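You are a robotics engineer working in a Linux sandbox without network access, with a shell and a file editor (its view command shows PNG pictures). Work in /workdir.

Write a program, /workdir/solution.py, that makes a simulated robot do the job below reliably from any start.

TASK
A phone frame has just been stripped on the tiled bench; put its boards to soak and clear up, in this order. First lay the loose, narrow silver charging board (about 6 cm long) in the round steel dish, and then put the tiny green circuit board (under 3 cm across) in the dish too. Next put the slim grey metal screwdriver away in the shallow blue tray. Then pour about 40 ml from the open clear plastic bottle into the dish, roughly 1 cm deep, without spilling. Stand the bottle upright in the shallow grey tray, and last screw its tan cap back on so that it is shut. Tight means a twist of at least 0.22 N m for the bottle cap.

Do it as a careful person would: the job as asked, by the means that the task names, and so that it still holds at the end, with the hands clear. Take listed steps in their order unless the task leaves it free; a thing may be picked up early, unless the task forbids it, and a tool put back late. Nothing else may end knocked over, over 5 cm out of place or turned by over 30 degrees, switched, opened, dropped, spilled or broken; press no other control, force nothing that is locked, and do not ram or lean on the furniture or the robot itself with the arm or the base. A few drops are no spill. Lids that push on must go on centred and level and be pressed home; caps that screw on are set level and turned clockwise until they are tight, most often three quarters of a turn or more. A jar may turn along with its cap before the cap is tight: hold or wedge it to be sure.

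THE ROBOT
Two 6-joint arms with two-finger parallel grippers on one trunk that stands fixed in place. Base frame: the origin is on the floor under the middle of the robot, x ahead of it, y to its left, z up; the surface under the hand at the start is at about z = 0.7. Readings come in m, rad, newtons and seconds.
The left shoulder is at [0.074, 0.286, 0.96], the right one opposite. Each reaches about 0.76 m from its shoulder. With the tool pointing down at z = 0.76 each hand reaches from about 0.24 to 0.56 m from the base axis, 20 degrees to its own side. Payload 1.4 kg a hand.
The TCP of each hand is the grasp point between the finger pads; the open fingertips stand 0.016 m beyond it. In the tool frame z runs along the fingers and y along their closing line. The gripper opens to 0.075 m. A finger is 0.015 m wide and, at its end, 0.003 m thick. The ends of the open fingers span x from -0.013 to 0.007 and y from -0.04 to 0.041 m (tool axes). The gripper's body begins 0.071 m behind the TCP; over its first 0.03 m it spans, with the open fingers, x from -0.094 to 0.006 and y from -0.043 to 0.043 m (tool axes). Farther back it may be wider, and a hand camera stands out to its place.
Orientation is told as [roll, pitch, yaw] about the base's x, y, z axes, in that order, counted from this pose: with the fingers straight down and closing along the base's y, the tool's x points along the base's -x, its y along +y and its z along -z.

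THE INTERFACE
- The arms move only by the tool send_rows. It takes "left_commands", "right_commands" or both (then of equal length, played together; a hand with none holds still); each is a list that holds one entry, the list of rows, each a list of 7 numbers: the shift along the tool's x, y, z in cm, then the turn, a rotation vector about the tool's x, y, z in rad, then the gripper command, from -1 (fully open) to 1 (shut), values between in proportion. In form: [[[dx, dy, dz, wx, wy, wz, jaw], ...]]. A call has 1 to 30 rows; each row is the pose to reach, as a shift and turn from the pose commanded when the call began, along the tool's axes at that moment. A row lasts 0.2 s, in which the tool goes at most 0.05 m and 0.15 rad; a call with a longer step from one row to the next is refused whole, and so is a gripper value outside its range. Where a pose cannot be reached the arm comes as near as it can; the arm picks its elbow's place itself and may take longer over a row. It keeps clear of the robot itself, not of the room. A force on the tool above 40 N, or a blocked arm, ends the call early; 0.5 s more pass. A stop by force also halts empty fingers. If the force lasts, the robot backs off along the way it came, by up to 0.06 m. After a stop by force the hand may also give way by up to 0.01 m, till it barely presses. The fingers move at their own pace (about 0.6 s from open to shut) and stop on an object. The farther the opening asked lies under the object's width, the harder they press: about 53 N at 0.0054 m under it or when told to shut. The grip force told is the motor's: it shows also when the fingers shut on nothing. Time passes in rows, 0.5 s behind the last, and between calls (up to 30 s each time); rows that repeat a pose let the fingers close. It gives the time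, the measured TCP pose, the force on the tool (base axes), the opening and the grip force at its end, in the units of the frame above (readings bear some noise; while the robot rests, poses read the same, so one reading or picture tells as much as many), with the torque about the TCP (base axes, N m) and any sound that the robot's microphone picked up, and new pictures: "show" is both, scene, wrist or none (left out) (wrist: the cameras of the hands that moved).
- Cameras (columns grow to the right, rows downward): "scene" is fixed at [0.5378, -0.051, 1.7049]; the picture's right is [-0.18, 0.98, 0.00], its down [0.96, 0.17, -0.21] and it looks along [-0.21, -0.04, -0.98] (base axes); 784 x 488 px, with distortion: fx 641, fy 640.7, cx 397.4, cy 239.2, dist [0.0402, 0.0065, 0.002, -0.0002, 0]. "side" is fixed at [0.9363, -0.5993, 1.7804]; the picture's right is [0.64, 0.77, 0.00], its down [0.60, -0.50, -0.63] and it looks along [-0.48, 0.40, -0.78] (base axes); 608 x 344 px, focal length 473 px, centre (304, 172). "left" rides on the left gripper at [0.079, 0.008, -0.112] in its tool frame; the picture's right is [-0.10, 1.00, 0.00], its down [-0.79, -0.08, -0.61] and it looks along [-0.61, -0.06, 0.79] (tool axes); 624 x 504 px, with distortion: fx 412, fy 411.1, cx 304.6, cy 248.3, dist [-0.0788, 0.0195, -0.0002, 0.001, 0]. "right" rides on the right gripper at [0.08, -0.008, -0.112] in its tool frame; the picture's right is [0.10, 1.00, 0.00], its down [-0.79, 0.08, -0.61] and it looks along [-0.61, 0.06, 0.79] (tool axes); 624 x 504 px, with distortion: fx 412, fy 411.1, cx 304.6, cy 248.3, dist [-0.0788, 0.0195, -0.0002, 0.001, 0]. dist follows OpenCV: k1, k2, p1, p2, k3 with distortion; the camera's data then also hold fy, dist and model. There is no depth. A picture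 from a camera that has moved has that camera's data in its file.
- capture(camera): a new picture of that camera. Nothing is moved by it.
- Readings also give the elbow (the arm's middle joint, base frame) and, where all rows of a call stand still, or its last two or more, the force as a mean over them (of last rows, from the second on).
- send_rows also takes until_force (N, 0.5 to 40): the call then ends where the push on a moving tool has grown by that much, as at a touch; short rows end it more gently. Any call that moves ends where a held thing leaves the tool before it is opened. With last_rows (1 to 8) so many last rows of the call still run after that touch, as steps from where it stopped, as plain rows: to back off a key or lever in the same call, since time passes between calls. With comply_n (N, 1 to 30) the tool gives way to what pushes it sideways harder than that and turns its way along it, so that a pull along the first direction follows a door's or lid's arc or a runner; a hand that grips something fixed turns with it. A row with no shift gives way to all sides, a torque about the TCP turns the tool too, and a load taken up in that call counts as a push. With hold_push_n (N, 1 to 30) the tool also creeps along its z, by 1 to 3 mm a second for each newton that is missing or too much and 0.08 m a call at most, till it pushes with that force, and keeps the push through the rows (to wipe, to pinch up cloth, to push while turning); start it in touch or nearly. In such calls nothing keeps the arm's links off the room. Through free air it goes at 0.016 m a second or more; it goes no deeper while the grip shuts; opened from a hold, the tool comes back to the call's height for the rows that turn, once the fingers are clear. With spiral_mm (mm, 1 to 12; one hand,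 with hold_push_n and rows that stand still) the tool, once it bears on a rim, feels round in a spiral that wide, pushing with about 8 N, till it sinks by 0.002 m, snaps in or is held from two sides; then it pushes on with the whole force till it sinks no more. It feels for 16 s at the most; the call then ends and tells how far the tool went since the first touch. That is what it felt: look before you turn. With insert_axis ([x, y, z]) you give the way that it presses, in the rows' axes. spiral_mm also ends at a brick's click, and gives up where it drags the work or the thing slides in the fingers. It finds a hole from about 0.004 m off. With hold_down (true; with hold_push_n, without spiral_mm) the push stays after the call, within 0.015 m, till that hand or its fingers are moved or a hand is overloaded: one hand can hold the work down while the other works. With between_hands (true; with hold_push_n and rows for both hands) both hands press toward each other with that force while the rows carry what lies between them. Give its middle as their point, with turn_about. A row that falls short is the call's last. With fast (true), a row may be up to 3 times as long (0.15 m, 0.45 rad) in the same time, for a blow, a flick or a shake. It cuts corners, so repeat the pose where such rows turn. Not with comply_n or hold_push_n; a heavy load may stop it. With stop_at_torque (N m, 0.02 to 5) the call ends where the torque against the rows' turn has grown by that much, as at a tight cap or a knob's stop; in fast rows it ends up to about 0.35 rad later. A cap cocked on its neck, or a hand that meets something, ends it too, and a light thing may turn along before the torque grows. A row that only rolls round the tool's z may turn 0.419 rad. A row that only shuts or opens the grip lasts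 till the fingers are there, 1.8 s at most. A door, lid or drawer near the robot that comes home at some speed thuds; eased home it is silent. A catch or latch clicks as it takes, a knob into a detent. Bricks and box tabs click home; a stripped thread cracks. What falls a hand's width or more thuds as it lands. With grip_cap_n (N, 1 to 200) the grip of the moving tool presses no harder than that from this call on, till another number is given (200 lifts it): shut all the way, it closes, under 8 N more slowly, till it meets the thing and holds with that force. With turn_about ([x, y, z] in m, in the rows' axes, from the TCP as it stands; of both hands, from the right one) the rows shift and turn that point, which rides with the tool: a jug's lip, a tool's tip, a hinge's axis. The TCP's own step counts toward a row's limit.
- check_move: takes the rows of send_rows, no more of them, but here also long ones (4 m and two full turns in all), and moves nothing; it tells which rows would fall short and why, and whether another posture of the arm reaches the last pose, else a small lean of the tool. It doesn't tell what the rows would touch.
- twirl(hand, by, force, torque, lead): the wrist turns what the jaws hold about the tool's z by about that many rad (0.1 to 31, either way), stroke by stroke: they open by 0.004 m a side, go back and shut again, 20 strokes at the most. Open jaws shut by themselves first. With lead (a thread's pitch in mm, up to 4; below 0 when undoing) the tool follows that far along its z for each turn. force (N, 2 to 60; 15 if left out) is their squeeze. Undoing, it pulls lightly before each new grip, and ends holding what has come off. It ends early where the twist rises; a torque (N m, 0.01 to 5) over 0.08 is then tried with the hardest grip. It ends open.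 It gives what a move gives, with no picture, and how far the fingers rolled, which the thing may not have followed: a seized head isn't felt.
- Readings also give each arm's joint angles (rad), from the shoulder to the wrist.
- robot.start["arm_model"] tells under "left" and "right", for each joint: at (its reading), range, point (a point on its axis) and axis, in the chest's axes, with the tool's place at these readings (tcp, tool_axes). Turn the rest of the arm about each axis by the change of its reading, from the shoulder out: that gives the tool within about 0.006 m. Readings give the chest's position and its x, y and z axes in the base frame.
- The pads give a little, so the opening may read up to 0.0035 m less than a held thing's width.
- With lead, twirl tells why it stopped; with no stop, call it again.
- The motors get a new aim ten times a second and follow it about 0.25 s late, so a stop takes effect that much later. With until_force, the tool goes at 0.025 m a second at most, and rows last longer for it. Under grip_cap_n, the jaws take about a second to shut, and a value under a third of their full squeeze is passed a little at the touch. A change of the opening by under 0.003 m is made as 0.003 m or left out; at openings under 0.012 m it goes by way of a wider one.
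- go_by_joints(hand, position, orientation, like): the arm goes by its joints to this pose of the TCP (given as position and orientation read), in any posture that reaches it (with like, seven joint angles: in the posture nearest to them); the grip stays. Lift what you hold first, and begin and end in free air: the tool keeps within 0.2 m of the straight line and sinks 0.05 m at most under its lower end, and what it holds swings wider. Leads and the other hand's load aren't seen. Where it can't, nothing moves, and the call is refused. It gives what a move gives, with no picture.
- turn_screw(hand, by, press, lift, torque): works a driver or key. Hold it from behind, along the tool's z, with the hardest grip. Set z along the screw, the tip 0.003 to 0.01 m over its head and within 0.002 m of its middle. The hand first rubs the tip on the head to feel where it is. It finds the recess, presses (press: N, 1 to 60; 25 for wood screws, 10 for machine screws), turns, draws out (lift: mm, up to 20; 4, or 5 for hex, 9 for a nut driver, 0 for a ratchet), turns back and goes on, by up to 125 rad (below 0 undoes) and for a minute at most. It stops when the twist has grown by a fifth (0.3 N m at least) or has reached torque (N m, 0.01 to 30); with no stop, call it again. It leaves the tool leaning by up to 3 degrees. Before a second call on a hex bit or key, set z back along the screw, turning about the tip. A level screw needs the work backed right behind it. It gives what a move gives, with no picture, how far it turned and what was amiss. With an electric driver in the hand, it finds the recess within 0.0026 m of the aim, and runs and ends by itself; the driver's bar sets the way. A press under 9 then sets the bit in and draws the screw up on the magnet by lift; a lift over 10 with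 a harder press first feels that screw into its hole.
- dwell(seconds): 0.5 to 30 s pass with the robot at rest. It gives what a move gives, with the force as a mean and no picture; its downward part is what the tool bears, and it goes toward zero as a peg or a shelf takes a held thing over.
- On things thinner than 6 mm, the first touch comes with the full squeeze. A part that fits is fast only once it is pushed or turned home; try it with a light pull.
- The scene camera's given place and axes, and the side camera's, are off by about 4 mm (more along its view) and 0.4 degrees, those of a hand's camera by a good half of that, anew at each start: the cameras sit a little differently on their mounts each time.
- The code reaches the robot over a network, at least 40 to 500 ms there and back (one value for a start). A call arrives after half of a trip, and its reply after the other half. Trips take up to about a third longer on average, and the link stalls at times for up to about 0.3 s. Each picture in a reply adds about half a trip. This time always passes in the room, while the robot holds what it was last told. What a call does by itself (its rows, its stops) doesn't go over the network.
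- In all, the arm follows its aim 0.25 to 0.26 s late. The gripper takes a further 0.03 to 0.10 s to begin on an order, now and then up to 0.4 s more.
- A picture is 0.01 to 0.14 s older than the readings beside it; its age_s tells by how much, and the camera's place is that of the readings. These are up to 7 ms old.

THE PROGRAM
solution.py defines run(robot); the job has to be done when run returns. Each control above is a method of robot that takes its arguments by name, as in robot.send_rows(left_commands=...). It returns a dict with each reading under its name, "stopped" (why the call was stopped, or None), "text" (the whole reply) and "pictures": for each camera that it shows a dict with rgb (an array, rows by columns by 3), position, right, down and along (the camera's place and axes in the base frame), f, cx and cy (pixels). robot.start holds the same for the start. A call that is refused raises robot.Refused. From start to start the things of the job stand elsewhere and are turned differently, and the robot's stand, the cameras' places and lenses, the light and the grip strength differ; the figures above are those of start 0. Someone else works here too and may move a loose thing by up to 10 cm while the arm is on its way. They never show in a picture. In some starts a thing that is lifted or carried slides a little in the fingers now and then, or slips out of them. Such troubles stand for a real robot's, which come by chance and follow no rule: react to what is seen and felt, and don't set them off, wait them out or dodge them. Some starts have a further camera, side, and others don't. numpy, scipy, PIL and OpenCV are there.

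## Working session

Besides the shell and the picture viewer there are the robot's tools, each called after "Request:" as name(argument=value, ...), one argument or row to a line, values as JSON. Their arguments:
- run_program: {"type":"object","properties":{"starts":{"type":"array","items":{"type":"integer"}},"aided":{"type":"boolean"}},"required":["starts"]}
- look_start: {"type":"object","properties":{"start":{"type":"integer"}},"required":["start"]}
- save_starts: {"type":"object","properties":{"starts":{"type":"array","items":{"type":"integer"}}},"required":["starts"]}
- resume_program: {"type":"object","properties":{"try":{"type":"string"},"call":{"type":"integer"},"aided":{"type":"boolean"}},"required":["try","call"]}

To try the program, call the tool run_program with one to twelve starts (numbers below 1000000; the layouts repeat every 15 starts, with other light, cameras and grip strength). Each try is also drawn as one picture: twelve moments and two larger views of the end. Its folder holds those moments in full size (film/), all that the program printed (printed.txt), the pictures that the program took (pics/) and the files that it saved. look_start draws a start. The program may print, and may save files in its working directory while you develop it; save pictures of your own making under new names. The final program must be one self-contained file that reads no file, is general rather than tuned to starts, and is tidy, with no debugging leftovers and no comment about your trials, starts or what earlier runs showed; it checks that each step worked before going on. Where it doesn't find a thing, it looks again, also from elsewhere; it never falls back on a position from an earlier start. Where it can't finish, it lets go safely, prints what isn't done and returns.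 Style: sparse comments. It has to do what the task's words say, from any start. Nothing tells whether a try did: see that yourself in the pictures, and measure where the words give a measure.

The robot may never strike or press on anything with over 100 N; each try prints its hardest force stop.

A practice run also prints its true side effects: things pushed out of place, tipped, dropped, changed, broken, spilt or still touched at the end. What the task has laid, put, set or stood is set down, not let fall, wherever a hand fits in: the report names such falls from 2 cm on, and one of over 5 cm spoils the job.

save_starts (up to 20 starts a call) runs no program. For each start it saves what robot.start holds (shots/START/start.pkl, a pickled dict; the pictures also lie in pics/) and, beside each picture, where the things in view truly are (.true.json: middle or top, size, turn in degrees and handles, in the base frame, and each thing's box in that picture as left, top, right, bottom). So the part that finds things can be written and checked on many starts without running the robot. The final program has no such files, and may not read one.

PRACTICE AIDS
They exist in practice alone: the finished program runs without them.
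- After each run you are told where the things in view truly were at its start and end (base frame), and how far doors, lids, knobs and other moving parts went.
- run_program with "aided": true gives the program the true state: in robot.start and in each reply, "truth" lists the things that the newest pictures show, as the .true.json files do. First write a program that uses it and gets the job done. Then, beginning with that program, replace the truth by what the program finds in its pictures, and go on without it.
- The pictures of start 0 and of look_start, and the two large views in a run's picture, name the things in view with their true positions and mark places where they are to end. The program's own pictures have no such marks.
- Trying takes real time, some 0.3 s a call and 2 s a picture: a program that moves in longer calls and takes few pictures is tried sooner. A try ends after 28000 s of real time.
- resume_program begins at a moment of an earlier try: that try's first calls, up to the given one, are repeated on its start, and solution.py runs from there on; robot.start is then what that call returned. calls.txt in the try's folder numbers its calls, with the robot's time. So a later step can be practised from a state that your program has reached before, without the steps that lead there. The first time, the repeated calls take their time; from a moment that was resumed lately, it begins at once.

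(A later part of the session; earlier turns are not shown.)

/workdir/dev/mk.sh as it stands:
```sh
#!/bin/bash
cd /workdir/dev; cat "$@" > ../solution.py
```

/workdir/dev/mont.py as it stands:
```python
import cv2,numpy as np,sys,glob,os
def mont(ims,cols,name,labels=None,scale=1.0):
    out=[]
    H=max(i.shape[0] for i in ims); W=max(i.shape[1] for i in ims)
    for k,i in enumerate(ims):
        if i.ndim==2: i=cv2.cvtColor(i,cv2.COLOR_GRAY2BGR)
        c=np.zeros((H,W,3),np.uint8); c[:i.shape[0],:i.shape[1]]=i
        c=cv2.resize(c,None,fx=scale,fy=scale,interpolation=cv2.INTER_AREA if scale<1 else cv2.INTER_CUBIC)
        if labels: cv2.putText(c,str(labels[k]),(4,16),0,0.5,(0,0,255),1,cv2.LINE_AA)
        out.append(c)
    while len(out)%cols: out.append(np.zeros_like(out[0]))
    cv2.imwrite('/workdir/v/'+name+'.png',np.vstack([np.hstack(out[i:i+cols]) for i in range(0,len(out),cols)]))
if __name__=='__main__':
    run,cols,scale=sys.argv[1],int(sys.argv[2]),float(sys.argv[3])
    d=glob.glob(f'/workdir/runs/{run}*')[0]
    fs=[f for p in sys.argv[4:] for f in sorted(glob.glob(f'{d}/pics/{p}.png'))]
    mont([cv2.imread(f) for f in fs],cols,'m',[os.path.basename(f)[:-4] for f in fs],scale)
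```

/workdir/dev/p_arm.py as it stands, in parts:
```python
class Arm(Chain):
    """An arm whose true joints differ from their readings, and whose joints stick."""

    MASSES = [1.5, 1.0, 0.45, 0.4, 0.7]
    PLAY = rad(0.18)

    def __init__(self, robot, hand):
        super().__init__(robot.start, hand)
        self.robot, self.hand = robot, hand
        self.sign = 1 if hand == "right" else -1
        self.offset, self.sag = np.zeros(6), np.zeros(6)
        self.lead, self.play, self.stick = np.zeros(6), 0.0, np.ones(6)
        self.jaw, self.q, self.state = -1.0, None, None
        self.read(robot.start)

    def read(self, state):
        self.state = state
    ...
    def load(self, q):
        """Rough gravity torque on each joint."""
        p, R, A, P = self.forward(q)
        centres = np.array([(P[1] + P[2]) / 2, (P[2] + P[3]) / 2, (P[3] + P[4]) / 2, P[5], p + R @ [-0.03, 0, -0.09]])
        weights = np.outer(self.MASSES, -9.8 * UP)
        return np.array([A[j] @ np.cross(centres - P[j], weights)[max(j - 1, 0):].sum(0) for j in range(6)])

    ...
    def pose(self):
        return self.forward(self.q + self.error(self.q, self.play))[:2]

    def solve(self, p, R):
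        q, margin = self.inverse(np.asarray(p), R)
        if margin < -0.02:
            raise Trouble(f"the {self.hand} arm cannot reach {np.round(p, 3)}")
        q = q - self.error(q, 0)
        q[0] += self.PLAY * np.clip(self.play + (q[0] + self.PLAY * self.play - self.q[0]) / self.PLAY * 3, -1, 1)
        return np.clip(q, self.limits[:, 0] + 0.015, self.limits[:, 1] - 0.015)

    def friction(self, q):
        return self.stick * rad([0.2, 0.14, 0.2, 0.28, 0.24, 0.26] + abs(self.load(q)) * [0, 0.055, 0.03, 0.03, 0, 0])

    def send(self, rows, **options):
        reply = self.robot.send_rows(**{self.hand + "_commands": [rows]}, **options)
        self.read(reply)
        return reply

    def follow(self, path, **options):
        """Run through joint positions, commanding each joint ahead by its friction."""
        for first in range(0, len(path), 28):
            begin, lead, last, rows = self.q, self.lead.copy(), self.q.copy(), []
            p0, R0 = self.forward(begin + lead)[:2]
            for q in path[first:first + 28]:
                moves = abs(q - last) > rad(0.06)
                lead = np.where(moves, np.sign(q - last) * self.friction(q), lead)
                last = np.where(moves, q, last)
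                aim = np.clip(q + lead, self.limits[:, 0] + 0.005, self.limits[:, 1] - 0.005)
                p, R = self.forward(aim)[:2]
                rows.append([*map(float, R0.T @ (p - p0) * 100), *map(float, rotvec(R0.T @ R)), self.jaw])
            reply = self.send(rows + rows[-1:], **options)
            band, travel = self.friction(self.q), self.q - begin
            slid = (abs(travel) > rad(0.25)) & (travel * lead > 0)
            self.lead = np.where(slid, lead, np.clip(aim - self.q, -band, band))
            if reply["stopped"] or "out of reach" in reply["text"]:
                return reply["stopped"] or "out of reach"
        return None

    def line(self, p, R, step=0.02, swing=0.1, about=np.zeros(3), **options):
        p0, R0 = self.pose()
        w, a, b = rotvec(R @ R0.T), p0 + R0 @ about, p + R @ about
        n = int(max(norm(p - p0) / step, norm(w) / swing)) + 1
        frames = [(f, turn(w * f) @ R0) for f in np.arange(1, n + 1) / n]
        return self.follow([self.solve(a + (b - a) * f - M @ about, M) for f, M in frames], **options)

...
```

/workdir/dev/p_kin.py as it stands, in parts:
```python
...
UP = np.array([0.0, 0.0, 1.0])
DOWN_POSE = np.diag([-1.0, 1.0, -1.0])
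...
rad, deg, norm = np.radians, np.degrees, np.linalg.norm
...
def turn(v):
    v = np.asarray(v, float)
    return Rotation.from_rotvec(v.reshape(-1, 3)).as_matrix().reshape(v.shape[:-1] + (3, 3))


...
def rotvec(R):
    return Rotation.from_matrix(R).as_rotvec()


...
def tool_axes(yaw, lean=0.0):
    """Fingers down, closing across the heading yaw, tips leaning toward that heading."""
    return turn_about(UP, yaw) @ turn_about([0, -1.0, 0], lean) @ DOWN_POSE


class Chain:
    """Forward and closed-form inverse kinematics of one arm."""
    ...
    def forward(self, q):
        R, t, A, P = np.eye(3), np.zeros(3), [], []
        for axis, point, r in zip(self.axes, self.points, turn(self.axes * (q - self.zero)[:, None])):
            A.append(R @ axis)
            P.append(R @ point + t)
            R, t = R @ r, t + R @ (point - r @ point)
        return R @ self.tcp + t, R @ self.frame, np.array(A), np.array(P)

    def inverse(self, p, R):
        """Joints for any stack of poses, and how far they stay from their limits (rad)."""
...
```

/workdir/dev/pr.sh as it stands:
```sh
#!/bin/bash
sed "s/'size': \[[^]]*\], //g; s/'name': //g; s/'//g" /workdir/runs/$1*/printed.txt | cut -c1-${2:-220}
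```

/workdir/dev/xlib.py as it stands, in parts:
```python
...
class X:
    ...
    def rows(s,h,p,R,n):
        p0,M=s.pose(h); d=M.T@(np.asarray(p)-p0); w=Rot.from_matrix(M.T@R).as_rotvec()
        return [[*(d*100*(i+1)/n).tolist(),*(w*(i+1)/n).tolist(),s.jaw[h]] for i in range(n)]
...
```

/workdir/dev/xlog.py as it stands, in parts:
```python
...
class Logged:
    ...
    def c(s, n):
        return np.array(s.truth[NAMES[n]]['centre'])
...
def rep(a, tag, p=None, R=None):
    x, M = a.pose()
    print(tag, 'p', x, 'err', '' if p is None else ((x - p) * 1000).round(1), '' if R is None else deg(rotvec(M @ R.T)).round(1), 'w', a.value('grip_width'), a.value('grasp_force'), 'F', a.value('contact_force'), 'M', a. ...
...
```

Request:
resume_program(
  try="007_start0",
  call=84,
  aided=true,
)

```text
start 0: the program ran to its end; ended at 188 s after 43 calls; force stops 0; side effects: alcohol bottle/cap is still touched; picture: runs/008_start0/film.png
truly, at the start (base frame, m): charging board middle [0.334, 0.073, 0.702], turned 14.0 degrees; dish top [0.529, -0.134, 0.704], turned 172.0 degrees; small circuit board middle [0.327, 0.174, 0.701], turned -60.0 degrees; steel alcohol dish middle [0.529, -0.134, 0.716], turned 172.0 degrees; grey precision screwdriver middle [0.443, 0.214, 0.704], turned 33.0 degrees; board tray top [0.505, 0.061, 0.702], turned 6.0 degrees; alcohol bottle middle [0.611, -0.286, 0.778], turned 104.0 degrees; scrap tray top [0.363, -0.298, 0.702], turned -175.0 degrees; bottle cap middle [0.39, -0.06, 0.711], turned -90.0 degrees; grey scrap tray middle [0.363, -0.298, 0.712], turned -175.0 degrees; blue board tray middle [0.505, 0.061, 0.712], turned 6.0 degrees
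truly, at the end (base frame, m): charging board middle [0.334, 0.073, 0.702], turned 14.0 degrees; dish top [0.529, -0.134, 0.704], turned 172.0 degrees; small circuit board middle [0.327, 0.174, 0.701], turned -60.0 degrees; steel alcohol dish middle [0.529, -0.134, 0.716], turned 172.0 degrees; grey precision screwdriver middle [0.443, 0.214, 0.704], turned 33.0 degrees; board tray top [0.505, 0.061, 0.702], turned 6.0 degrees; alcohol bottle middle [0.412, -0.275, 0.782], turned 81.0 degrees; scrap tray top [0.363, -0.298, 0.702], turned -175.0 degrees; bottle cap middle [0.411, -0.269, 0.856], turned 158.0 degrees; grey scrap tray middle [0.363, -0.298, 0.712], turned -175.0 degrees; stripped phone frame middle [0.65, -0.1, 0.703], turned -90.0 degrees; foil tape strip middle [0.634, -0.062, 0.702], turned -90.0 degrees; foil tape tail middle [0.654, -0.062, 0.702], turned to -0.2 degrees (shut 0.0, open 100.0); foil tape tail middle [0.67, -0.062, 0.702], turned to 0.2 degrees (shut 0.0, open 100.0); blue board tray middle [0.505, 0.061, 0.712], turned 6.0 degrees; narrow charger lead tip middle [0.643, -0.543, 0.703], turned 179.0 degrees
truly, parts that move: foil tape tail turns from 0 (shut) to 100 (open) degrees: -0.2 at the start, -0.2 to -0.2 on the way, -0.2 at the end; foil tape tail turns from 0 (shut) to 100 (open) degrees: 0.2 at the start, 0.2 to 0.2 on the way, 0.2 at the end; far board catch slides from 0 (shut) to 1 (open) mm: -0 at the start, -0 to -0 on the way, -0 at the end
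lt': 3, 'foot_top_z': [0.856, 0.88]}
     {'name': 'grey scrap tray', 'centre': [0.363, -0.298, 0.712], 'yaw': -175.0, 'tilt': 0, 'foot_top_z': [0.7, 0.724]}
turn p [ 0.4062 -0.2938  0.8771] err   w 0.0319 26.0 F [-2.6 -1.2 12.9] M [-0.17  0.05  0.06] t 181.0
[0.0072 0.5056 1.5894 1.0334 1.5848 0.1872] chest axes: [[1.0, 0.0, 0.0002], [0.0, 1.0, -0.0001], [-0.0002, 0.0001, 1.0]]
     {'name': 'alcohol bottle', 'centre': [0.411, -0.292, 0.78], 'yaw': 101.0, 'tilt': 0, 'foot_top_z': [0.702, 0.858]}
     {'name': 'bottle cap', 'centre': [0.403, -0.291, 0.868], 'yaw': -132.0, 'tilt': 3, 'foot_top_z': [0.856, 0.88]}
     {'name': 'grey scrap tray', 'centre': [0.363, -0.298, 0.712], 'yaw': -175.0, 'tilt': 0, 'foot_top_z': [0.7, 0.724]}
turn p [ 0.409  -0.2918  0.876 ] err   w 0.0319 26.0 F [ 1.8 -1.  19.7] M [-0.29  0.17  0.09] t 183.3
[-0.0355  0.4891  1.6185  1.0122  1.573   0.5464] chest axes: [[1.0, 0.0, 0.0003], [0.0, 1.0, -0.0002], [-0.0003, 0.0002, 1.0]]
     {'name': 'alcohol bottle', 'centre': [0.411, -0.29, 0.78], 'yaw': 96.0, 'tilt': 0, 'foot_top_z': [0.701, 0.858]}
     {'name': 'bottle cap', 'centre': [0.407, -0.288, 0.868], 'yaw': -156.0, 'tilt': 4, 'foot_top_z': [0.855, 0.88]}
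     {'name': 'grey scrap tray', 'centre': [0.363, -0.298, 0.712], 'yaw': -175.0, 'tilt': 0, 'foot_top_z': [0.7, 0.724]}
turn p [ 0.4083 -0.2863  0.8738] err   w 0.0319 26.2 F [-0.2 -1.3 19.8] M [-0.24  0.26  0.04] t 185.5
[-0.0721  0.4497  1.6934  0.9768  1.5383  0.9107] chest axes: [[1.0, 0.0, 0.0003], [0.0, 1.0, -0.0001], [-0.0003, 0.0001, 1.0]]
     {'name': 'alcohol bottle', 'centre': [0.411, -0.284, 0.78], 'yaw': 84.0, 'tilt': 0, 'foot_top_z': [0.702, 0.858]}
     {'name': 'bottle cap', 'centre': [0.408, -0.28, 0.866], 'yaw': -178.0, 'tilt': 11, 'foot_top_z': [0.851, 0.882]}
     {'name': 'grey scrap tray', 'centre': [0.363, -0.298, 0.712], 'yaw': -175.0, 'tilt': 0, 'foot_top_z': [0.7, 0.724]}
turn p [ 0.4091 -0.276   0.8625] err   w 0.0319 26.0 F [-0.5 -1.7 18.5] M [0.08 0.39 0.12] t 187.7
[-0.0907  0.422   1.7966  0.9094  1.4869  1.2953] chest axes: [[1.0, 0.0, 0.0003], [0.0, 1.0, -0.0001], [-0.0003, 0.0001, 1.0]]
     {'name': 'alcohol bottle', 'centre': [0.412, -0.275, 0.782], 'yaw': 81.0, 'tilt': 5, 'foot_top_z': [0.701, 0.863]}
     {'name': 'bottle cap', 'centre': [0.411, -0.269, 0.856], 'yaw': 158.0, 'tilt': 11, 'foot_top_z': [0.841, 0.871]}
     {'name': 'grey scrap tray', 'centre': [0.363, -0.298, 0.712], 'yaw': -175.0, 'tilt': 0, 'foot_top_z': [0.7, 0.724]}
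```

```bash
cd /workdir/dev; ./pr.sh 008 170 | grep -v 'grey scrap' | sed 's/chest axes.*//' | head -52; ls ../runs/008_start0/pics | grep png | tr '\n' ' '
```

```text
     {alcohol bottle, centre: [0.411, -0.294, 0.78], yaw: 106.0, tilt: 0, foot_top_z: [0.702, 0.858]}
     {bottle cap, centre: [0.39, -0.06, 0.711], yaw: -90.0, tilt: 0, foot_top_z: [0.7, 0.722]}
     {alcohol bottle, centre: [0.411, -0.294, 0.78], yaw: 106.0, tilt: 0, foot_top_z: [0.702, 0.858]}
     {bottle cap, centre: [0.39, -0.06, 0.711], yaw: -90.0, tilt: 0, foot_top_z: [0.7, 0.722]}
     {alcohol bottle, centre: [0.411, -0.294, 0.78], yaw: 106.0, tilt: 0, foot_top_z: [0.702, 0.858]}
     {bottle cap, centre: [0.39, -0.06, 0.711], yaw: -90.0, tilt: 0, foot_top_z: [0.7, 0.722]}
at p [ 0.3915 -0.0583  0.7229] err [-0.2  0.6  1.9] [-0.2  0.1  0.1] w 0.05 0.0 F [-2.5 -2.2  1.4] M [0.02 0.03 0.03] t 152.9
shut p [ 0.3927 -0.0574  0.7228] err [1.  1.5 1.8] [-0.1 -0.2  0. ] w 0.0319 26.0 F [-1.9 -2.8  2.4] M [0.04 0.04 0.01] t 155.2
     {alcohol bottle, centre: [0.411, -0.294, 0.78], yaw: 106.0, tilt: 0, foot_top_z: [0.702, 0.858]}
     {bottle cap, centre: [0.391, -0.06, 0.711], yaw: -90.0, tilt: 0, foot_top_z: [0.7, 0.722]}
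over p [ 0.4121 -0.2926  0.8895] err [ 0.1 -0.3  0.5] [ 0.3 -0.2  0.1] w 0.0319 26.0 F [-0.8  1.2  1.7] M [-0.05  0.07 -0.02] t 163.5
     {alcohol bottle, centre: [0.411, -0.294, 0.78], yaw: 106.0, tilt: 0, foot_top_z: [0.702, 0.858]}
     {bottle cap, centre: [0.412, -0.295, 0.878], yaw: -65.0, tilt: 1, foot_top_z: [0.867, 0.89]}
down 0 p [ 0.4114 -0.2934  0.8801] err [-0.6 -1.1  1.1] [-0.2 -0.2 -0. ] w 0.0319 26.5 F [ 1.  -0.9  2.4] M [0.09 0.05 0.05] t 165.5
     {alcohol bottle, centre: [0.411, -0.294, 0.78], yaw: 106.0, tilt: 0, foot_top_z: [0.702, 0.858]}
     {bottle cap, centre: [0.411, -0.296, 0.869], yaw: -65.0, tilt: 0, foot_top_z: [0.858, 0.88]}
down -0.005 p [ 0.4116 -0.2928  0.8797] err [-0.4 -0.5  5.7] [-0.1 -0.2 -0. ] w 0.0319 25.7 F [-1.9 -1.6  5. ] M [0.07 0.1  0.04] t 167.3
     {alcohol bottle, centre: [0.411, -0.294, 0.78], yaw: 106.0, tilt: 0, foot_top_z: [0.702, 0.858]}
     {bottle cap, centre: [0.411, -0.296, 0.869], yaw: -65.0, tilt: 1, foot_top_z: [0.858, 0.88]}
down -0.01 p [ 0.4115 -0.2929  0.8787] err [-0.5 -0.7  9.7] [-0.2 -0.2 -0. ] w 0.0319 25.8 F [-0.5  0.1 10.9] M [0.15 0.13 0.02] t 169.4
     {alcohol bottle, centre: [0.411, -0.294, 0.78], yaw: 106.0, tilt: 0, foot_top_z: [0.702, 0.858]}
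     {bottle cap, centre: [0.411, -0.296, 0.869], yaw: -65.0, tilt: 1, foot_top_z: [0.857, 0.88]}
down -0.015 p [ 0.4115 -0.2941  0.8776] err [-0.5 -1.9 13.6] [-0.7 -0.4 -0.2] w 0.0319 25.6 F [-0.7 -0.2 17.7] M [ 0.22  0.19 -0.04] t 171.7
     {alcohol bottle, centre: [0.411, -0.294, 0.78], yaw: 106.0, tilt: 0, foot_top_z: [0.702, 0.858]}
     {bottle cap, centre: [0.411, -0.296, 0.869], yaw: -65.0, tilt: 1, foot_top_z: [0.857, 0.88]}
down -0.02 p [ 0.4114 -0.2949  0.8759] err [-0.6 -2.7 16.9] [-1.  -0.4 -0.2] w 0.0319 25.3 F [-0.3  2.2 26.7] M [ 0.27  0.41 -0.03] t 174.3
     {alcohol bottle, centre: [0.411, -0.294, 0.78], yaw: 106.0, tilt: 0, foot_top_z: [0.702, 0.858]}
     {bottle cap, centre: [0.411, -0.296, 0.868], yaw: -65.0, tilt: 3, foot_top_z: [0.856, 0.88]}
turn p [ 0.4091 -0.2963  0.8768] err   w 0.0319 26.5 F [-4.2  0.  15.4] M [0.   0.12 0.06] t 176.5
[ 0.0944  0.4872  1.6206  1.0195  1.6035 -0.5217] 
     {alcohol bottle, centre: [0.411, -0.294, 0.78], yaw: 106.0, tilt: 0, foot_top_z: [0.701, 0.858]}
     {bottle cap, centre: [0.407, -0.298, 0.868], yaw: -87.0, tilt: 3, foot_top_z: [0.856, 0.88]}
turn p [ 0.4065 -0.2954  0.8767] err   w 0.0319 26.4 F [-3.1 -0.5 14.1] M [-0.03  0.02  0.07] t 178.7
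[ 0.0538  0.5061  1.5912  1.0331  1.5986 -0.1662] 
     {alcohol bottle, centre: [0.411, -0.293, 0.78], yaw: 105.0, tilt: 0, foot_top_z: [0.701, 0.858]}
     {bottle cap, centre: [0.403, -0.295, 0.868], yaw: -110.0, tilt: 3, foot_top_z: [0.856, 0.88]}
turn p [ 0.4062 -0.2938  0.8771] err   w 0.0319 26.0 F [-2.6 -1.2 12.9] M [-0.17  0.05  0.06] t 181.0
[0.0072 0.5056 1.5894 1.0334 1.5848 0.1872] 
     {alcohol bottle, centre: [0.411, -0.292, 0.78], yaw: 101.0, tilt: 0, foot_top_z: [0.702, 0.858]}
     {bottle cap, centre: [0.403, -0.291, 0.868], yaw: -132.0, tilt: 3, foot_top_z: [0.856, 0.88]}
turn p [ 0.409  -0.2918  0.876 ] err   w 0.0319 26.0 F [ 1.8 -1.  19.7] M [-0.29  0.17  0.09] t 183.3
[-0.0355  0.4891  1.6185  1.0122  1.573   0.5464] 
     {alcohol bottle, centre: [0.411, -0.29, 0.78], yaw: 96.0, tilt: 0, foot_top_z: [0.701, 0.858]}
     {bottle cap, centre: [0.407, -0.288, 0.868], yaw: -156.0, tilt: 4, foot_top_z: [0.855, 0.88]}
turn p [ 0.4083 -0.2863  0.8738] err   w 0.0319 26.2 F [-0.2 -1.3 19.8] M [-0.24  0.26  0.04] t 185.5
[-0.0721  0.4497  1.6934  0.9768  1.5383  0.9107] 
     {alcohol bottle, centre: [0.411, -0.284, 0.78], yaw: 84.0, tilt: 0, foot_top_z: [0.702, 0.858]}
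     {bottle cap, centre: [0.408, -0.28, 0.866], yaw: -178.0, tilt: 11, foot_top_z: [0.851, 0.882]}
turn p [ 0.4091 -0.276   0.8625] err   w 0.0319 26.0 F [-0.5 -1.7 18.5] M [0.08 0.39 0.12] t 187.7
[-0.0907  0.422   1.7966  0.9094  1.4869  1.2953] 
     {alcohol bottle, centre: [0.412, -0.275, 0.782], yaw: 81.0, tilt: 5, foot_top_z: [0.701, 0.863]}
     {bottle cap, centre: [0.411, -0.269, 0.856], yaw: 158.0, tilt: 11, foot_top_z: [0.841, 0.871]}
111_side.png 112_scene.png 121_right.png 125_right.png 130_right.png 132_right.png 134_right.png 136_right.png 139_right.png 141_right.png 143_right.png 145_right.png 148_right.png 150_right.png 152_right.png 154_right.png 
```

```bash
cd /workdir/dev; python3 - <<'EOF'
import cv2,numpy as np
from mont import mont
fs='121 125 130 132 141 145 150 154'.split()
ims=[cv2.imread(f'../runs/008_start0/pics/{f}_right.png')[20:330,170:480] for f in fs]
mont(ims,4,'m',fs,1.5)
EOF
```

```text
(no output)
```

View /workdir/v/m.png

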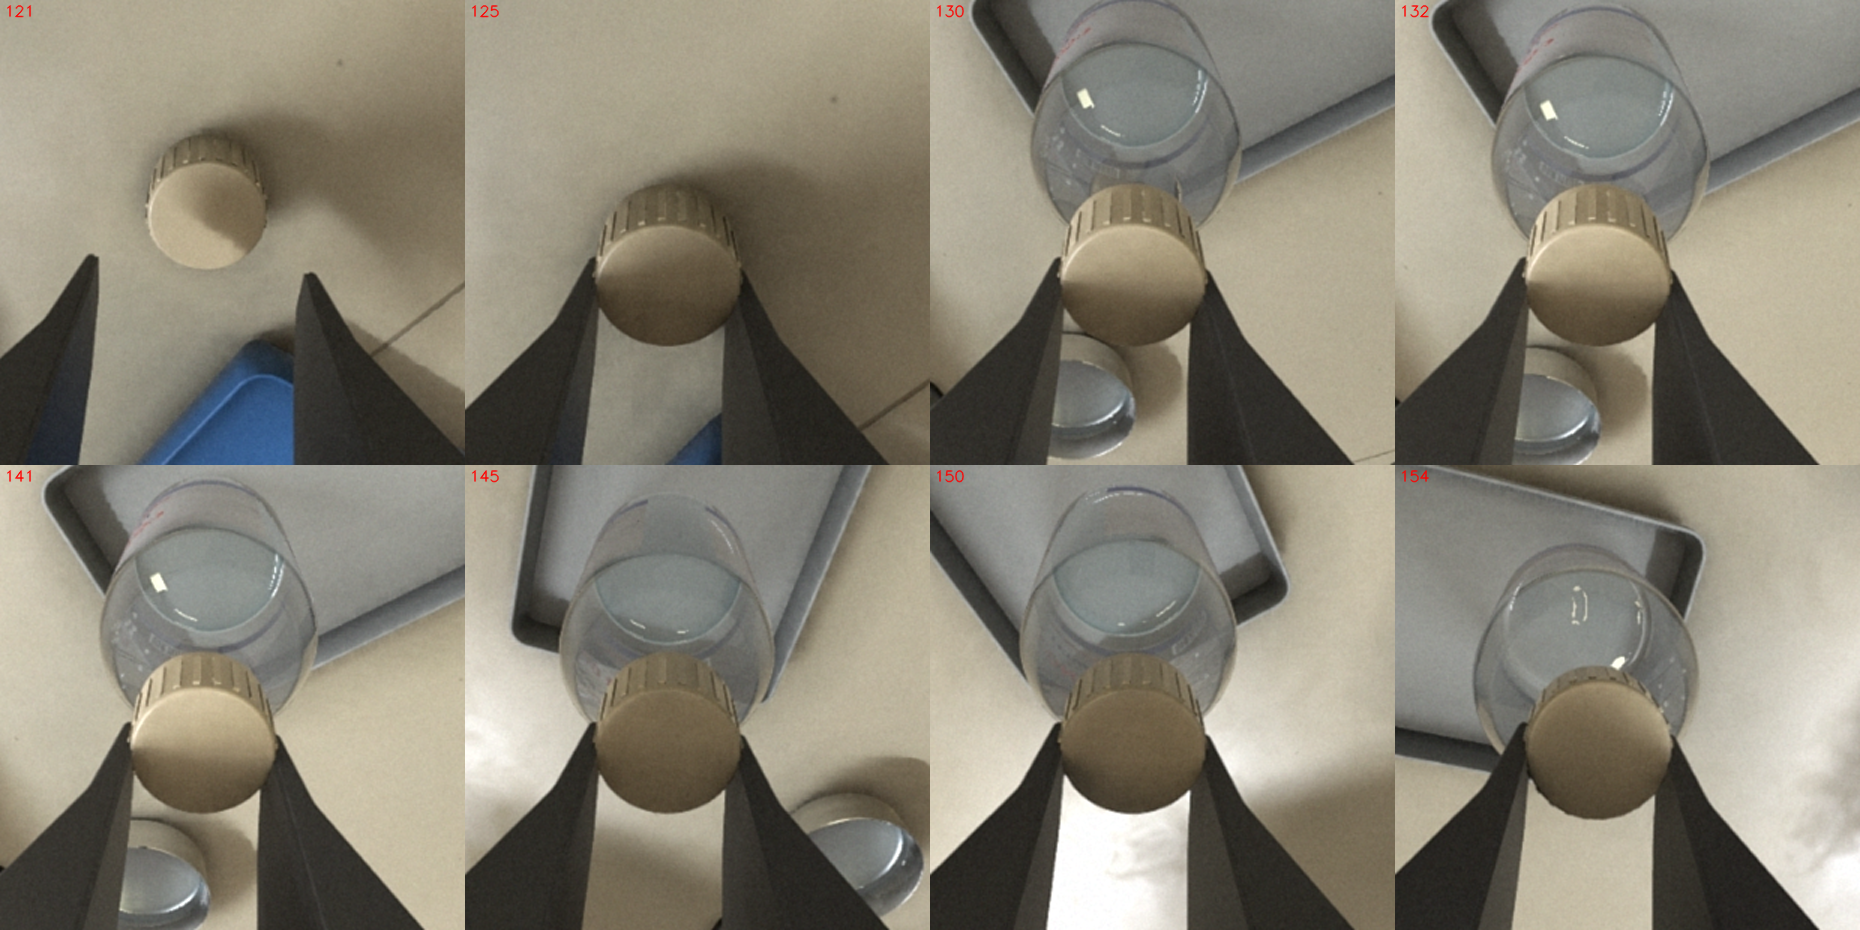

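```bash
cd /workdir/dev; sed -n '85,130p' ../runs/008_start0/calls.txt | tr '\n' ';'; cat > e14.py <<'EOF'
import pickle,sys,numpy as np
from p_kin import *
np.set_printoptions(precision=3,suppress=True,linewidth=200)
D=[]
for run,h in (('008_start0','right'),('005_start0','left'),('007_start0','right')):
    log=pickle.load(open(f'../runs/{run}/log.pkl','rb')); c=Chain(log[0][2],h); o=log[0][2]
    P=lambda o:(np.array(o[h+'_position']),Rotation.from_euler('xyz',o[h+'_orientation']).as_matrix()@DOWN_POSE)
    p,R=P(o); rows=[]
    for i,(n,k,o) in enumerate(log):
        if n!='send_rows' or h+'_commands' not in k: continue
        if 'hold_push_n' in k or o['stopped']: break
        r=np.array(k[h+'_commands'][0][-1]); p=p+R@r[:3]/100; R=R@turn(r[3:6])
        qa=c.inverse(p,R)[0]; q=c.inverse(*P(o))[0]; x,_,A,Pt=c.forward(q)
        tau=np.cross(A,x-Pt)@o[h+'_contact_force']+A@o[h+'_moment']
        rows.append(np.r_[deg(qa-q),-tau])
        if run<'008' and (run>'006' or i%3): continue
        print(run[:3],i,deg(qa-q).round(2),-tau.round(2))
EOF
python3 e14.py
```

```text
85 124.8 s send_rows;86 127.1 s send_rows;87 133.7 s send_rows;88 135.2 s send_rows;89 135.4 s capture;90 135.7 s capture;91 141.6 s send_rows;92 144.1 s send_rows;93 145.8 s send_rows;94 146.9 s send_rows;95 148.0 s send_rows;96 149.2 s send_rows;97 150.2 s send_rows;98 150.4 s capture;99 152.9 s send_rows;100 155.2 s send_rows;101 155.4 s capture;102 158.4 s send_rows;103 161.7 s send_rows;104 163.5 s send_rows;105 163.7 s capture;106 165.5 s send_rows;107 165.7 s capture;108 167.3 s send_rows;109 167.6 s capture;110 169.4 s send_rows;111 169.6 s capture;112 171.7 s send_rows;113 171.9 s capture;114 174.3 s send_rows;115 174.5 s capture;116 176.5 s send_rows;117 176.7 s capture;118 178.7 s send_rows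;119 178.9 s capture;120 181.0 s send_rows;121 181.2 s capture;122 183.3 s send_rows;123 183.5 s capture;124 185.5 s send_rows;125 185.7 s capture;126 187.7 s send_rows;127 187.9 s capture;008 1 [ 0.2  -1.01  0.28  1.27  0.22  0.09] [ 0.55 -1.01 -0.83 -0.62 -0.29  0.03]
008 2 [ 0.02  0.4  -0.86  1.12  0.42  0.32] [ 0.22 -0.64 -1.57 -0.86 -0.09  0.02]
008 7 [-0.1   1.05 -1.05  0.72 -0.35  0.08] [ 0.19 -0.82 -2.31 -2.   -0.1   0.08]
008 8 [-0.3   0.9   0.12  0.2  -0.15  0.11] [-0.02  0.52  0.2  -0.13  0.09 -0.  ]
008 9 [-0.31  0.84  0.05  0.33 -0.15  0.1 ] [-0.14  0.77  0.18 -0.29  0.1  -0.04]
008 10 [-0.35  0.81 -0.32  0.68 -0.58  0.55] [-0.13  0.02 -0.81 -0.8   0.03  0.06]
008 11 [-0.18  0.87 -0.66  0.42 -0.16  0.55] [ 0.15 -0.49 -1.95 -1.62 -0.03  0.06]
008 12 [-0.05  0.85 -0.11  0.6  -0.45  0.41] [ 0.48  0.05 -1.22 -1.2  -0.21  0.15]
008 13 [ 0.02  0.81 -0.66  0.46 -0.09  0.16] [ 0.46 -0.69 -1.65 -1.22 -0.14  0.06]
008 15 [-0.02  0.83 -0.13 -0.31 -0.12  0.61] [ 0.08 -0.24 -1.02 -0.87 -0.01  0.05]
008 16 [-0.11  0.76 -0.01 -0.08 -0.25  0.52] [ 0.45  0.2  -0.79 -0.87 -0.13  0.07]
008 18 [-0.54 -0.1  -1.05  0.92 -0.72 -0.2 ] [-0.2  -0.8  -1.15 -0.72  0.07 -0.01]
008 19 [-0.5  -0.73  0.74 -0.31 -0.36 -0.45] [-0.05  0.16  1.19  0.98 -0.04  0.14]
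008 20 [-0.36  0.78  0.48 -0.08 -0.1  -0.13] [-0.41  0.44  0.1  -0.27  0.11 -0.07]
008 22 [-0.07  1.16  0.17 -0.01  0.13  0.46] [ 0.28  0.82  0.76  0.12 -0.16  0.11]
008 24 [-0.04  1.76  0.6  -0.87 -0.45  0.42] [ 0.5   1.4   0.34 -0.71 -0.32  0.01]
008 26 [-0.02  2.74  1.5  -2.53 -0.7   0.47] [-0.06  3.46  2.11 -0.47 -0.2   0.01]
008 28 [-0.15  4.28  2.47 -4.69 -1.49  0.12] [ 0.1   5.64  3.47 -0.73 -0.44 -0.03]
008 30 [-0.54  6.18  3.61 -7.49 -2.53 -0.31] [-0.75  8.46  5.42 -0.97 -0.34 -0.04]
005 3 [ 0.12  0.47  0.32 -0.35 -0.06 -0.26] [ 0.21  0.49  0.4   0.07 -0.11 -0.01]
005 6 [-0.03 -0.54 -0.44  0.07  0.28  0.03] [ 0.01 -0.4   0.18  0.33  0.04 -0.01]
005 9 [-0.4   0.85 -0.27 -0.9  -0.07 -0.28] [-0.35  0.03 -1.54 -1.18  0.05 -0.18]
005 15 [ 0.01 -0.56 -0.22  0.49 -0.24  0.21] [ 0.11 -0.17  0.46  0.49 -0.07  0.07]
005 18 [-0.35  0.58 -0.51  0.41 -0.24  0.08] [-0.27 -0.31 -1.16 -0.78  0.05 -0.09]
005 24 [ 0.17 -0.99 -0.28 -0.05 -0.39  0.3 ] [ 0.16 -0.61 -0.38 -0.03 -0.15  0.09]
005 27 [-0.18 -1.02 -0.26  0.42  0.47  0.43] [ 0.04 -0.2   0.12  0.2   0.03 -0.02]
005 33 [ 0.23  1.55  0.2  -1.25 -0.06  0.27] [ 0.25  1.54 -0.06 -0.68 -0.12  0.1 ]
005 39 [ 0.33 -0.69 -0.48  0.71  0.66  0.47] [ 0.33 -0.44  0.23  0.4  -0.16  0.01]
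005 42 [ 0.3   0.81 -0.59  0.67  0.55 -0.12] [ 0.22 -0.17 -0.64 -0.49 -0.04 -0.01]
005 45 [-0.    2.35 -0.07 -4.02 -1.74 -0.38] [ 0.02  1.82 -1.   -1.78 -0.2  -0.21]
```

```bash
cd /workdir/dev; python3 - <<'EOF'
s=open('p_arm.py').read()
a=s.index("    def follow("); b=s.index("    def line(")
s=s[:a]+'''    def spring(self, q, force):
        """How far past q the soft joints are commanded to press with this force."""
        p, _, A, P = self.forward(q)
        return np.cross(A, p - P) @ force / self.STIFFNESS

    def follow(self, path, push=0.0, touch=False, **options):
        """Run through joint positions, commanding each joint ahead by its friction."""
        pushes = np.minimum(np.arange(1, len(path) + 1) / min(len(path), 4), 1) * (push - self.push) + self.push
        for first in range(0, len(path), 28):
            begin, last, rows, band = self.q, self.q.copy(), [], self.friction(self.q)
            lead = np.clip(self.aim - self.q - self.spring(self.q, -self.push * UP), -band, band)
            p0, R0 = self.forward(self.aim)[:2]
            for q, self.push in zip(path[first:first + 28], pushes[first:]):
                moves = abs(q - last) > rad(0.06)
                lead = np.where(moves, np.sign(q - last) * self.friction(q), lead)
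                last = np.where(moves, q, last)
                aim = q + lead + self.spring(q, -self.push * UP)
                aim = np.clip(aim, self.limits[:, 0] + 0.005, self.limits[:, 1] - 0.005)
                p, R = self.forward(aim)[:2]
                rows.append([*map(float, R0.T @ (p - p0) * 100), *map(float, rotvec(R0.T @ R)), self.jaw])
            reply = self.send(rows + rows[-1:], **options)
            if reply["stopped"] or "out of reach" in reply["text"]:
                self.aim, self.push = self.q.copy(), 0.0
                return reply["stopped"] or "out of reach"
            band, travel = self.friction(self.q), self.q - begin
            slid = (abs(travel) > rad(0.25)) & (travel * lead > 0)
            self.aim = aim if touch or push else self.q + np.where(slid, lead, np.clip(aim - self.q, -band, band))
        return None

'''+s[b:]
s=s.replace("self.lead, self.play, self.stick = np.zeros(6), 0.0, np.ones(6)","self.push, self.play, self.stick = 0.0, 0.0, np.ones(6)")
s=s.replace("        self.read(robot.start)\n","        self.read(robot.start)\n        self.aim = self.q.copy()\n")
s=s.replace("    PLAY = rad(0.18)\n","    STIFFNESS = np.array([80.0, 80, 80, 10, 10, 10])\n    PLAY = rad(0.18)\n")
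open('p_arm.py','w').write(s)
EOF
cat > xcom.py <<'EOF'
def joints(a, p, R, step=.09):
    q = a.solve(p, R); n = int(abs(q - a.q).max() / step * 1.6) + 2
    return a.follow(list(np.linspace(a.q, q, n)[1:]))
def tr(r, cam='side', names=('alcohol bottle', 'bottle cap')):
    o = r.capture(camera=cam)
    print('    ', ' | '.join('%s %s yaw %s tilt %s z %s' % (t['name'][-6:], t['centre'], t['yaw'], t.get('tilt'), t.get('foot_top_z')) for t in o['truth'] if t['name'] in names))
def arms(r):
    L, A = Arm(r, 'left'), Arm(r, 'right')
    L.offset = rad([-0.45, 0.87, -0.77, 1.15, 0.12, -1.26]); A.offset = rad([-0.49, 0.52, -0.01, 0.64, -0.71, -3.14])
    return L, A
EOF
cat > x7.py <<'EOF'
def main(r):
    L, A = arms(r); A.jaw = 1.
    p, R = A.pose(); tr(r, 'right')
    p = p - UP * .0095
    A.line(p, R, step=.003, touch=True); rep(A, 'down', p, R); tr(r, 'right')
    o = A.send([[0, 0, 0, 0, 0, 0, 1]] * 5, hold_push_n=8, spiral_mm=4); print(o['text']); rep(A, 'spiral', p, R); tr(r, 'right')
    for k in range(3):
        o = r.twirl(hand='right', by=1.5, force=20, torque=.3, lead=3); A.read(o); print(o['text'].split('\n')[0]); rep(A, 'twirl', p, R); tr(r, 'right')
EOF
./mk.sh p_kin.py p_arm.py xlog.py xcom.py x7.py
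```

```text
(no output)
```

Request:
resume_program(
  try="008_start0",
  call=104,
  aided=true,
)

```text
start 0: the program ran to its end; ended at 232 s after 11 calls; force stops 0; side effects: alcohol bottle/cap on the floor; alcohol bottle is still touched; picture: runs/009_start0/film.png
truly, at the start (base frame, m): charging board middle [0.334, 0.073, 0.702], turned 14.0 degrees; dish top [0.529, -0.134, 0.704], turned 172.0 degrees; small circuit board middle [0.327, 0.174, 0.701], turned -60.0 degrees; steel alcohol dish middle [0.529, -0.134, 0.716], turned 172.0 degrees; grey precision screwdriver middle [0.443, 0.214, 0.704], turned 33.0 degrees; board tray top [0.505, 0.061, 0.702], turned 6.0 degrees; alcohol bottle middle [0.611, -0.286, 0.778], turned 104.0 degrees; scrap tray top [0.363, -0.298, 0.702], turned -175.0 degrees; bottle cap middle [0.39, -0.06, 0.711], turned -90.0 degrees; grey scrap tray middle [0.363, -0.298, 0.712], turned -175.0 degrees; blue board tray middle [0.505, 0.061, 0.712], turned 6.0 degrees
truly, at the end (base frame, m): charging board middle [0.334, 0.073, 0.702], turned 14.0 degrees; dish top [0.529, -0.134, 0.704], turned 172.0 degrees; small circuit board middle [0.327, 0.174, 0.701], turned -60.0 degrees; steel alcohol dish middle [0.529, -0.134, 0.716], turned 172.0 degrees; grey precision screwdriver middle [0.443, 0.214, 0.704], turned 33.0 degrees; board tray top [0.505, 0.061, 0.702], turned 6.0 degrees; alcohol bottle middle [0.416, -0.269, 0.78], turned 16.0 degrees; scrap tray top [0.364, -0.298, 0.702], turned -175.0 degrees; grey scrap tray middle [0.364, -0.298, 0.712], turned -175.0 degrees; stripped phone frame middle [0.65, -0.1, 0.703], turned -90.0 degrees; foil tape strip middle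 [0.634, -0.062, 0.702], turned -90.0 degrees; foil tape tail middle [0.654, -0.062, 0.702], turned to -0.2 degrees (shut 0.0, open 100.0); foil tape tail middle [0.67, -0.062, 0.702], turned to 0.2 degrees (shut 0.0, open 100.0); narrow charger lead tip middle [0.643, -0.543, 0.703], turned 179.0 degrees; blue board tray middle [0.505, 0.061, 0.712], turned 6.0 degrees; wide charger lead tip middle [0.709, -0.518, 0.703], turned 135.0 degrees
truly, parts that move: foil tape tail turns from 0 (shut) to 100 (open) degrees: -0.2 at the start, -0.2 to -0.2 on the way, -0.2 at the end; foil tape tail turns from 0 (shut) to 100 (open) degrees: 0.2 at the start, 0.2 to 0.2 on the way, 0.2 at the end
9 25.8 F [-0.2 -0.4  5.4] M [ 0.11  0.05 -0.03] t 165.5
     bottle [0.411, -0.294, 0.78] yaw 106.0 tilt 0 z [0.702, 0.858] | le cap [0.41, -0.295, 0.869] yaw -65.0 tilt 1 z [0.857, 0.88]
  [call 4 send_rows] None ['the right tool went since the first touch: [-0.0002, 0.0001, -0.0003]']
t: 183.2
left_position: [0.1627, 0.4739, 1.0008]
left_orientation: [-0.003, -0.021, 1.067]
left_contact_force: [0.5, -0.4, -0.1]
left_mean force: [0.47, 0.32, -0.62]
left_moment: [0.01, -0.04, -0.01]
left_grip_width: 0.075
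left_grasp_force: 0.0
left_joint angles: [-1.044, -0.117, 0.0, 1.852, 1.386, 1.569, 0.023]
left_elbow: [0.0551, 0.29, 1.2218]
right_position: [0.4122, -0.2896, 0.8813]
right_orientation: [-0.054, -0.004, 1.0]
right_contact_force: [-1.5, -0.3, 10.2]
right_mean force: [-0.47, 0.33, 10.08]
right_moment: [0.18, 0.11, -0.05]
right_grip_width: 0.0319
right_grasp_force: 26.2
right_joint angles: [0.14, 0.426, 0.0, 1.702, 0.97, 1.604, -0.86]
right_elbow: [0.188, -0.2822, 1.2001]
right joints allow a turn about the tool's z of: [2.967, -1.047]
the right tool went since the first touch: [-0.0002, 0.0001, -0.0003]
chest position: [-0.0001, 0.0001, 0.9601]
chest axes: [[1.0, 0.0, 0.0002], [0.0, 1.0, -0.0001], [-0.0002, 0.0001, 1.0]]
spiral p [ 0.4109 -0.2934  0.8784] err [-1.1  0.4 -1.7] [-1.3 -1.3 -0.2] w 0.0319 26.2 F [-1.5 -0.3 10.2] M [ 0.18  0.11 -0.05] t 183.2
     bottle [0.412, -0.294, 0.78] yaw 106.0 tilt 0 z [0.701, 0.858] | le cap [0.411, -0.296, 0.868] yaw -65.0 tilt 2 z [0.856, 0.88]
  [call 6 twirl] None ['heard: thud, thud', 'fingers rolled: 1.501', 'strokes: 2']
t: 190.5
twirl p [ 0.4039 -0.2883  0.8602] err [ -8.2   5.5 -19.8] [ -0.5   0.8 -85. ] w 0.049 0.1 F [-0.2 -0.9  1.3] M [-0.05  0.01  0.07] t 190.5
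     bottle [0.409, -0.292, 0.78] yaw 86.0 tilt 0 z [0.702, 0.858]
  [call 8 twirl] the grip shut on nothing ['fingers rolled: 1.082', 'strokes: 3', 'stopped: the grip shut on nothing']
t: 228.9
twirl p [ 0.4048 -0.2865  0.8535] err [ -7.3   7.2 -26.6] [  -1.5    1.1 -178.9] w 0.0001 0.0 F [ 0.6  0.7 -0.1] M [ 0.05  0.   -0.05] t 228.9
     bottle [0.416, -0.269, 0.78] yaw 16.0 tilt 1 z [0.701, 0.86]
  [call 10 twirl] the jaws are shut, and hold nothing ['fingers rolled: 0.0', 'strokes: 0', 'stopped: the jaws are shut, and hold nothing']
t: 231.5
twirl p [ 0.4047 -0.2865  0.8534] err [ -7.3   7.2 -26.7] [  -1.5    1.1 -178.9] w 0.0001 0.0 F [-0.1 -0.9 -0.2] M [0.   0.01 0.02] t 231.5
     bottle [0.416, -0.269, 0.78] yaw 16.0 tilt 1 z [0.701, 0.86]
```

```bash
cd /workdir/dev; ./pr.sh 009 400 | grep -v '^left\|^chest\|^right_'
```

```text
     bottle [0.411, -0.294, 0.78] yaw 106.0 tilt 0 z [0.702, 0.858] | le cap [0.412, -0.295, 0.878] yaw -65.0 tilt 1 z [0.867, 0.89]
down p [ 0.4107 -0.2939  0.8796] err [-1.3 -0.2 -0.5] [-0.   0.3  0. ] w 0.0319 25.8 F [-0.2 -0.4  5.4] M [ 0.11  0.05 -0.03] t 165.5
     bottle [0.411, -0.294, 0.78] yaw 106.0 tilt 0 z [0.702, 0.858] | le cap [0.41, -0.295, 0.869] yaw -65.0 tilt 1 z [0.857, 0.88]
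  [call 4 send_rows] None [the right tool went since the first touch: [-0.0002, 0.0001, -0.0003]]
t: 183.2
right joints allow a turn about the tools z of: [2.967, -1.047]
the right tool went since the first touch: [-0.0002, 0.0001, -0.0003]
spiral p [ 0.4109 -0.2934  0.8784] err [-1.1  0.4 -1.7] [-1.3 -1.3 -0.2] w 0.0319 26.2 F [-1.5 -0.3 10.2] M [ 0.18  0.11 -0.05] t 183.2
     bottle [0.412, -0.294, 0.78] yaw 106.0 tilt 0 z [0.701, 0.858] | le cap [0.411, -0.296, 0.868] yaw -65.0 tilt 2 z [0.856, 0.88]
  [call 6 twirl] None [heard: thud, thud, fingers rolled: 1.501, strokes: 2]
t: 190.5
twirl p [ 0.4039 -0.2883  0.8602] err [ -8.2   5.5 -19.8] [ -0.5   0.8 -85. ] w 0.049 0.1 F [-0.2 -0.9  1.3] M [-0.05  0.01  0.07] t 190.5
     bottle [0.409, -0.292, 0.78] yaw 86.0 tilt 0 z [0.702, 0.858]
  [call 8 twirl] the grip shut on nothing [fingers rolled: 1.082, strokes: 3, stopped: the grip shut on nothing]
t: 228.9
twirl p [ 0.4048 -0.2865  0.8535] err [ -7.3   7.2 -26.6] [  -1.5    1.1 -178.9] w 0.0001 0.0 F [ 0.6  0.7 -0.1] M [ 0.05  0.   -0.05] t 228.9
     bottle [0.416, -0.269, 0.78] yaw 16.0 tilt 1 z [0.701, 0.86]
  [call 10 twirl] the jaws are shut, and hold nothing [fingers rolled: 0.0, strokes: 0, stopped: the jaws are shut, and hold nothing]
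t: 231.5
twirl p [ 0.4047 -0.2865  0.8534] err [ -7.3   7.2 -26.7] [  -1.5    1.1 -178.9] w 0.0001 0.0 F [-0.1 -0.9 -0.2] M [0.   0.01 0.02] t 231.5
     bottle [0.416, -0.269, 0.78] yaw 16.0 tilt 1 z [0.701, 0.86]
```

```bash
cd /workdir/dev; cat > x7.py <<'EOF'
def main(r):
    L, A = arms(r); A.jaw = 1.
    p, R = A.pose(); tr(r, 'right'); R = tool_axes(rad(60))
    p = p - UP * .0095 + [0, .001, 0]
    A.line(p + UP * .03, R, step=.005); r.capture(camera='right')
    for dx, dy in [(0, 0), (1, 1), (0, 2), (-1, 1), (-1, -1), (1, -1), (2, 0)]:
        x = p + [dx / 1000, dy / 1000, 0]
        A.line(x + UP * .012, R, step=.005); A.line(x + UP * .003, R, step=.003); tr(r, 'right')
        A.line(x - UP * .006, R, step=.003, touch=True); rep(A, 'down %d %d' % (dx, dy), p, R); tr(r, 'right')
        if A.pose()[0][2] < p[2] - .004: break
    for k in range(3):
        A.line(A.pose()[0] - UP * .005, R, step=.003, touch=True); rep(A, 'down', p, R); tr(r, 'right')
EOF
./mk.sh p_kin.py p_arm.py xlog.py xcom.py x7.py
```

```text
(no output)
```

Request:
resume_program(
  try="008_start0",
  call=104,
  aided=true,
)

```text
start 0: the program ran to its end; ended at 177 s after 14 calls; force stops 0; side effects: alcohol bottle/cap is still touched; picture: runs/010_start0/film.png
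truly, at the start (base frame, m): charging board middle [0.334, 0.073, 0.702], turned 14.0 degrees; dish top [0.529, -0.134, 0.704], turned 172.0 degrees; small circuit board middle [0.327, 0.174, 0.701], turned -60.0 degrees; steel alcohol dish middle [0.529, -0.134, 0.716], turned 172.0 degrees; grey precision screwdriver middle [0.443, 0.214, 0.704], turned 33.0 degrees; board tray top [0.505, 0.061, 0.702], turned 6.0 degrees; alcohol bottle middle [0.611, -0.286, 0.778], turned 104.0 degrees; scrap tray top [0.363, -0.298, 0.702], turned -175.0 degrees; bottle cap middle [0.39, -0.06, 0.711], turned -90.0 degrees; grey scrap tray middle [0.363, -0.298, 0.712], turned -175.0 degrees; blue board tray middle [0.505, 0.061, 0.712], turned 6.0 degrees
truly, at the end (base frame, m): charging board middle [0.334, 0.073, 0.702], turned 14.0 degrees; dish top [0.529, -0.134, 0.704], turned 172.0 degrees; small circuit board middle [0.327, 0.174, 0.701], turned -60.0 degrees; steel alcohol dish middle [0.529, -0.134, 0.716], turned 172.0 degrees; grey precision screwdriver middle [0.443, 0.214, 0.704], turned 33.0 degrees; board tray top [0.505, 0.061, 0.702], turned 6.0 degrees; alcohol bottle middle [0.41, -0.295, 0.78], turned 106.0 degrees; scrap tray top [0.363, -0.298, 0.702], turned -175.0 degrees; bottle cap middle [0.41, -0.295, 0.853], turned -65.0 degrees; grey scrap tray middle [0.363, -0.298, 0.712], turned -175.0 degrees; stripped phone frame middle [0.65, -0.1, 0.703], turned -90.0 degrees; foil tape strip middle [0.634, -0.062, 0.702], turned -90.0 degrees; foil tape tail middle [0.654, -0.062, 0.702], turned to -0.2 degrees (shut 0.0, open 100.0); narrow charger lead tip middle [0.643, -0.543, 0.703], turned 179.0 degrees; foil tape tail middle [0.67,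 -0.062, 0.702], turned to 0.2 degrees (shut 0.0, open 100.0); blue board tray middle [0.505, 0.061, 0.712], turned 6.0 degrees
truly, parts that move: foil tape tail turns from 0 (shut) to 100 (open) degrees: -0.2 at the start, -0.2 to -0.2 on the way, -0.2 at the end; foil tape tail turns from 0 (shut) to 100 (open) degrees: 0.2 at the start, 0.2 to 0.2 on the way, 0.2 at the end
     bottle [0.411, -0.294, 0.78] yaw 106.0 tilt 0 z [0.702, 0.858] | le cap [0.412, -0.295, 0.878] yaw -65.0 tilt 1 z [0.867, 0.89]
     bottle [0.411, -0.294, 0.78] yaw 106.0 tilt 0 z [0.702, 0.858] | le cap [0.412, -0.295, 0.871] yaw -65.0 tilt 1 z [0.86, 0.882]
down 0 0 p [ 0.4109 -0.2926  0.8743] err [-1.1  0.1 -5.8] [-0.   0.1  0.1] w 0.0319 26.2 F [-0.5 -1.   1.3] M [-0.01  0.04 -0.03] t 171.1
     bottle [0.411, -0.294, 0.78] yaw 106.0 tilt 0 z [0.702, 0.858] | le cap [0.41, -0.295, 0.863] yaw -65.0 tilt 0 z [0.852, 0.874]
down p [ 0.4111 -0.2925  0.8698] err [ -1.    0.2 -10.3] [-0.   0.3  0. ] w 0.0319 25.7 F [-0.3  0.2  1.1] M [0.01 0.   0.04] t 172.9
     bottle [0.411, -0.294, 0.78] yaw 106.0 tilt 0 z [0.702, 0.858] | le cap [0.411, -0.295, 0.858] yaw -65.0 tilt 0 z [0.847, 0.87]
down p [ 0.4105 -0.2926  0.8647] err [ -1.5   0.1 -15.3] [-0.1  0.5  0. ] w 0.0319 26.0 F [1.4 0.4 1. ] M [0.01 0.03 0.02] t 174.5
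     bottle [0.41, -0.295, 0.78] yaw 106.0 tilt 0 z [0.702, 0.859] | le cap [0.41, -0.295, 0.854] yaw -65.0 tilt 0 z [0.842, 0.865]
down p [ 0.4108 -0.2926  0.8645] err [ -1.3   0.2 -15.6] [-0.   0.4  0. ] w 0.0319 26.2 F [0.4 1.3 3.3] M [0.02 0.03 0.04] t 176.1
     bottle [0.41, -0.295, 0.78] yaw 106.0 tilt 0 z [0.702, 0.858] | le cap [0.41, -0.295, 0.853] yaw -65.0 tilt 0 z [0.842, 0.864]
```

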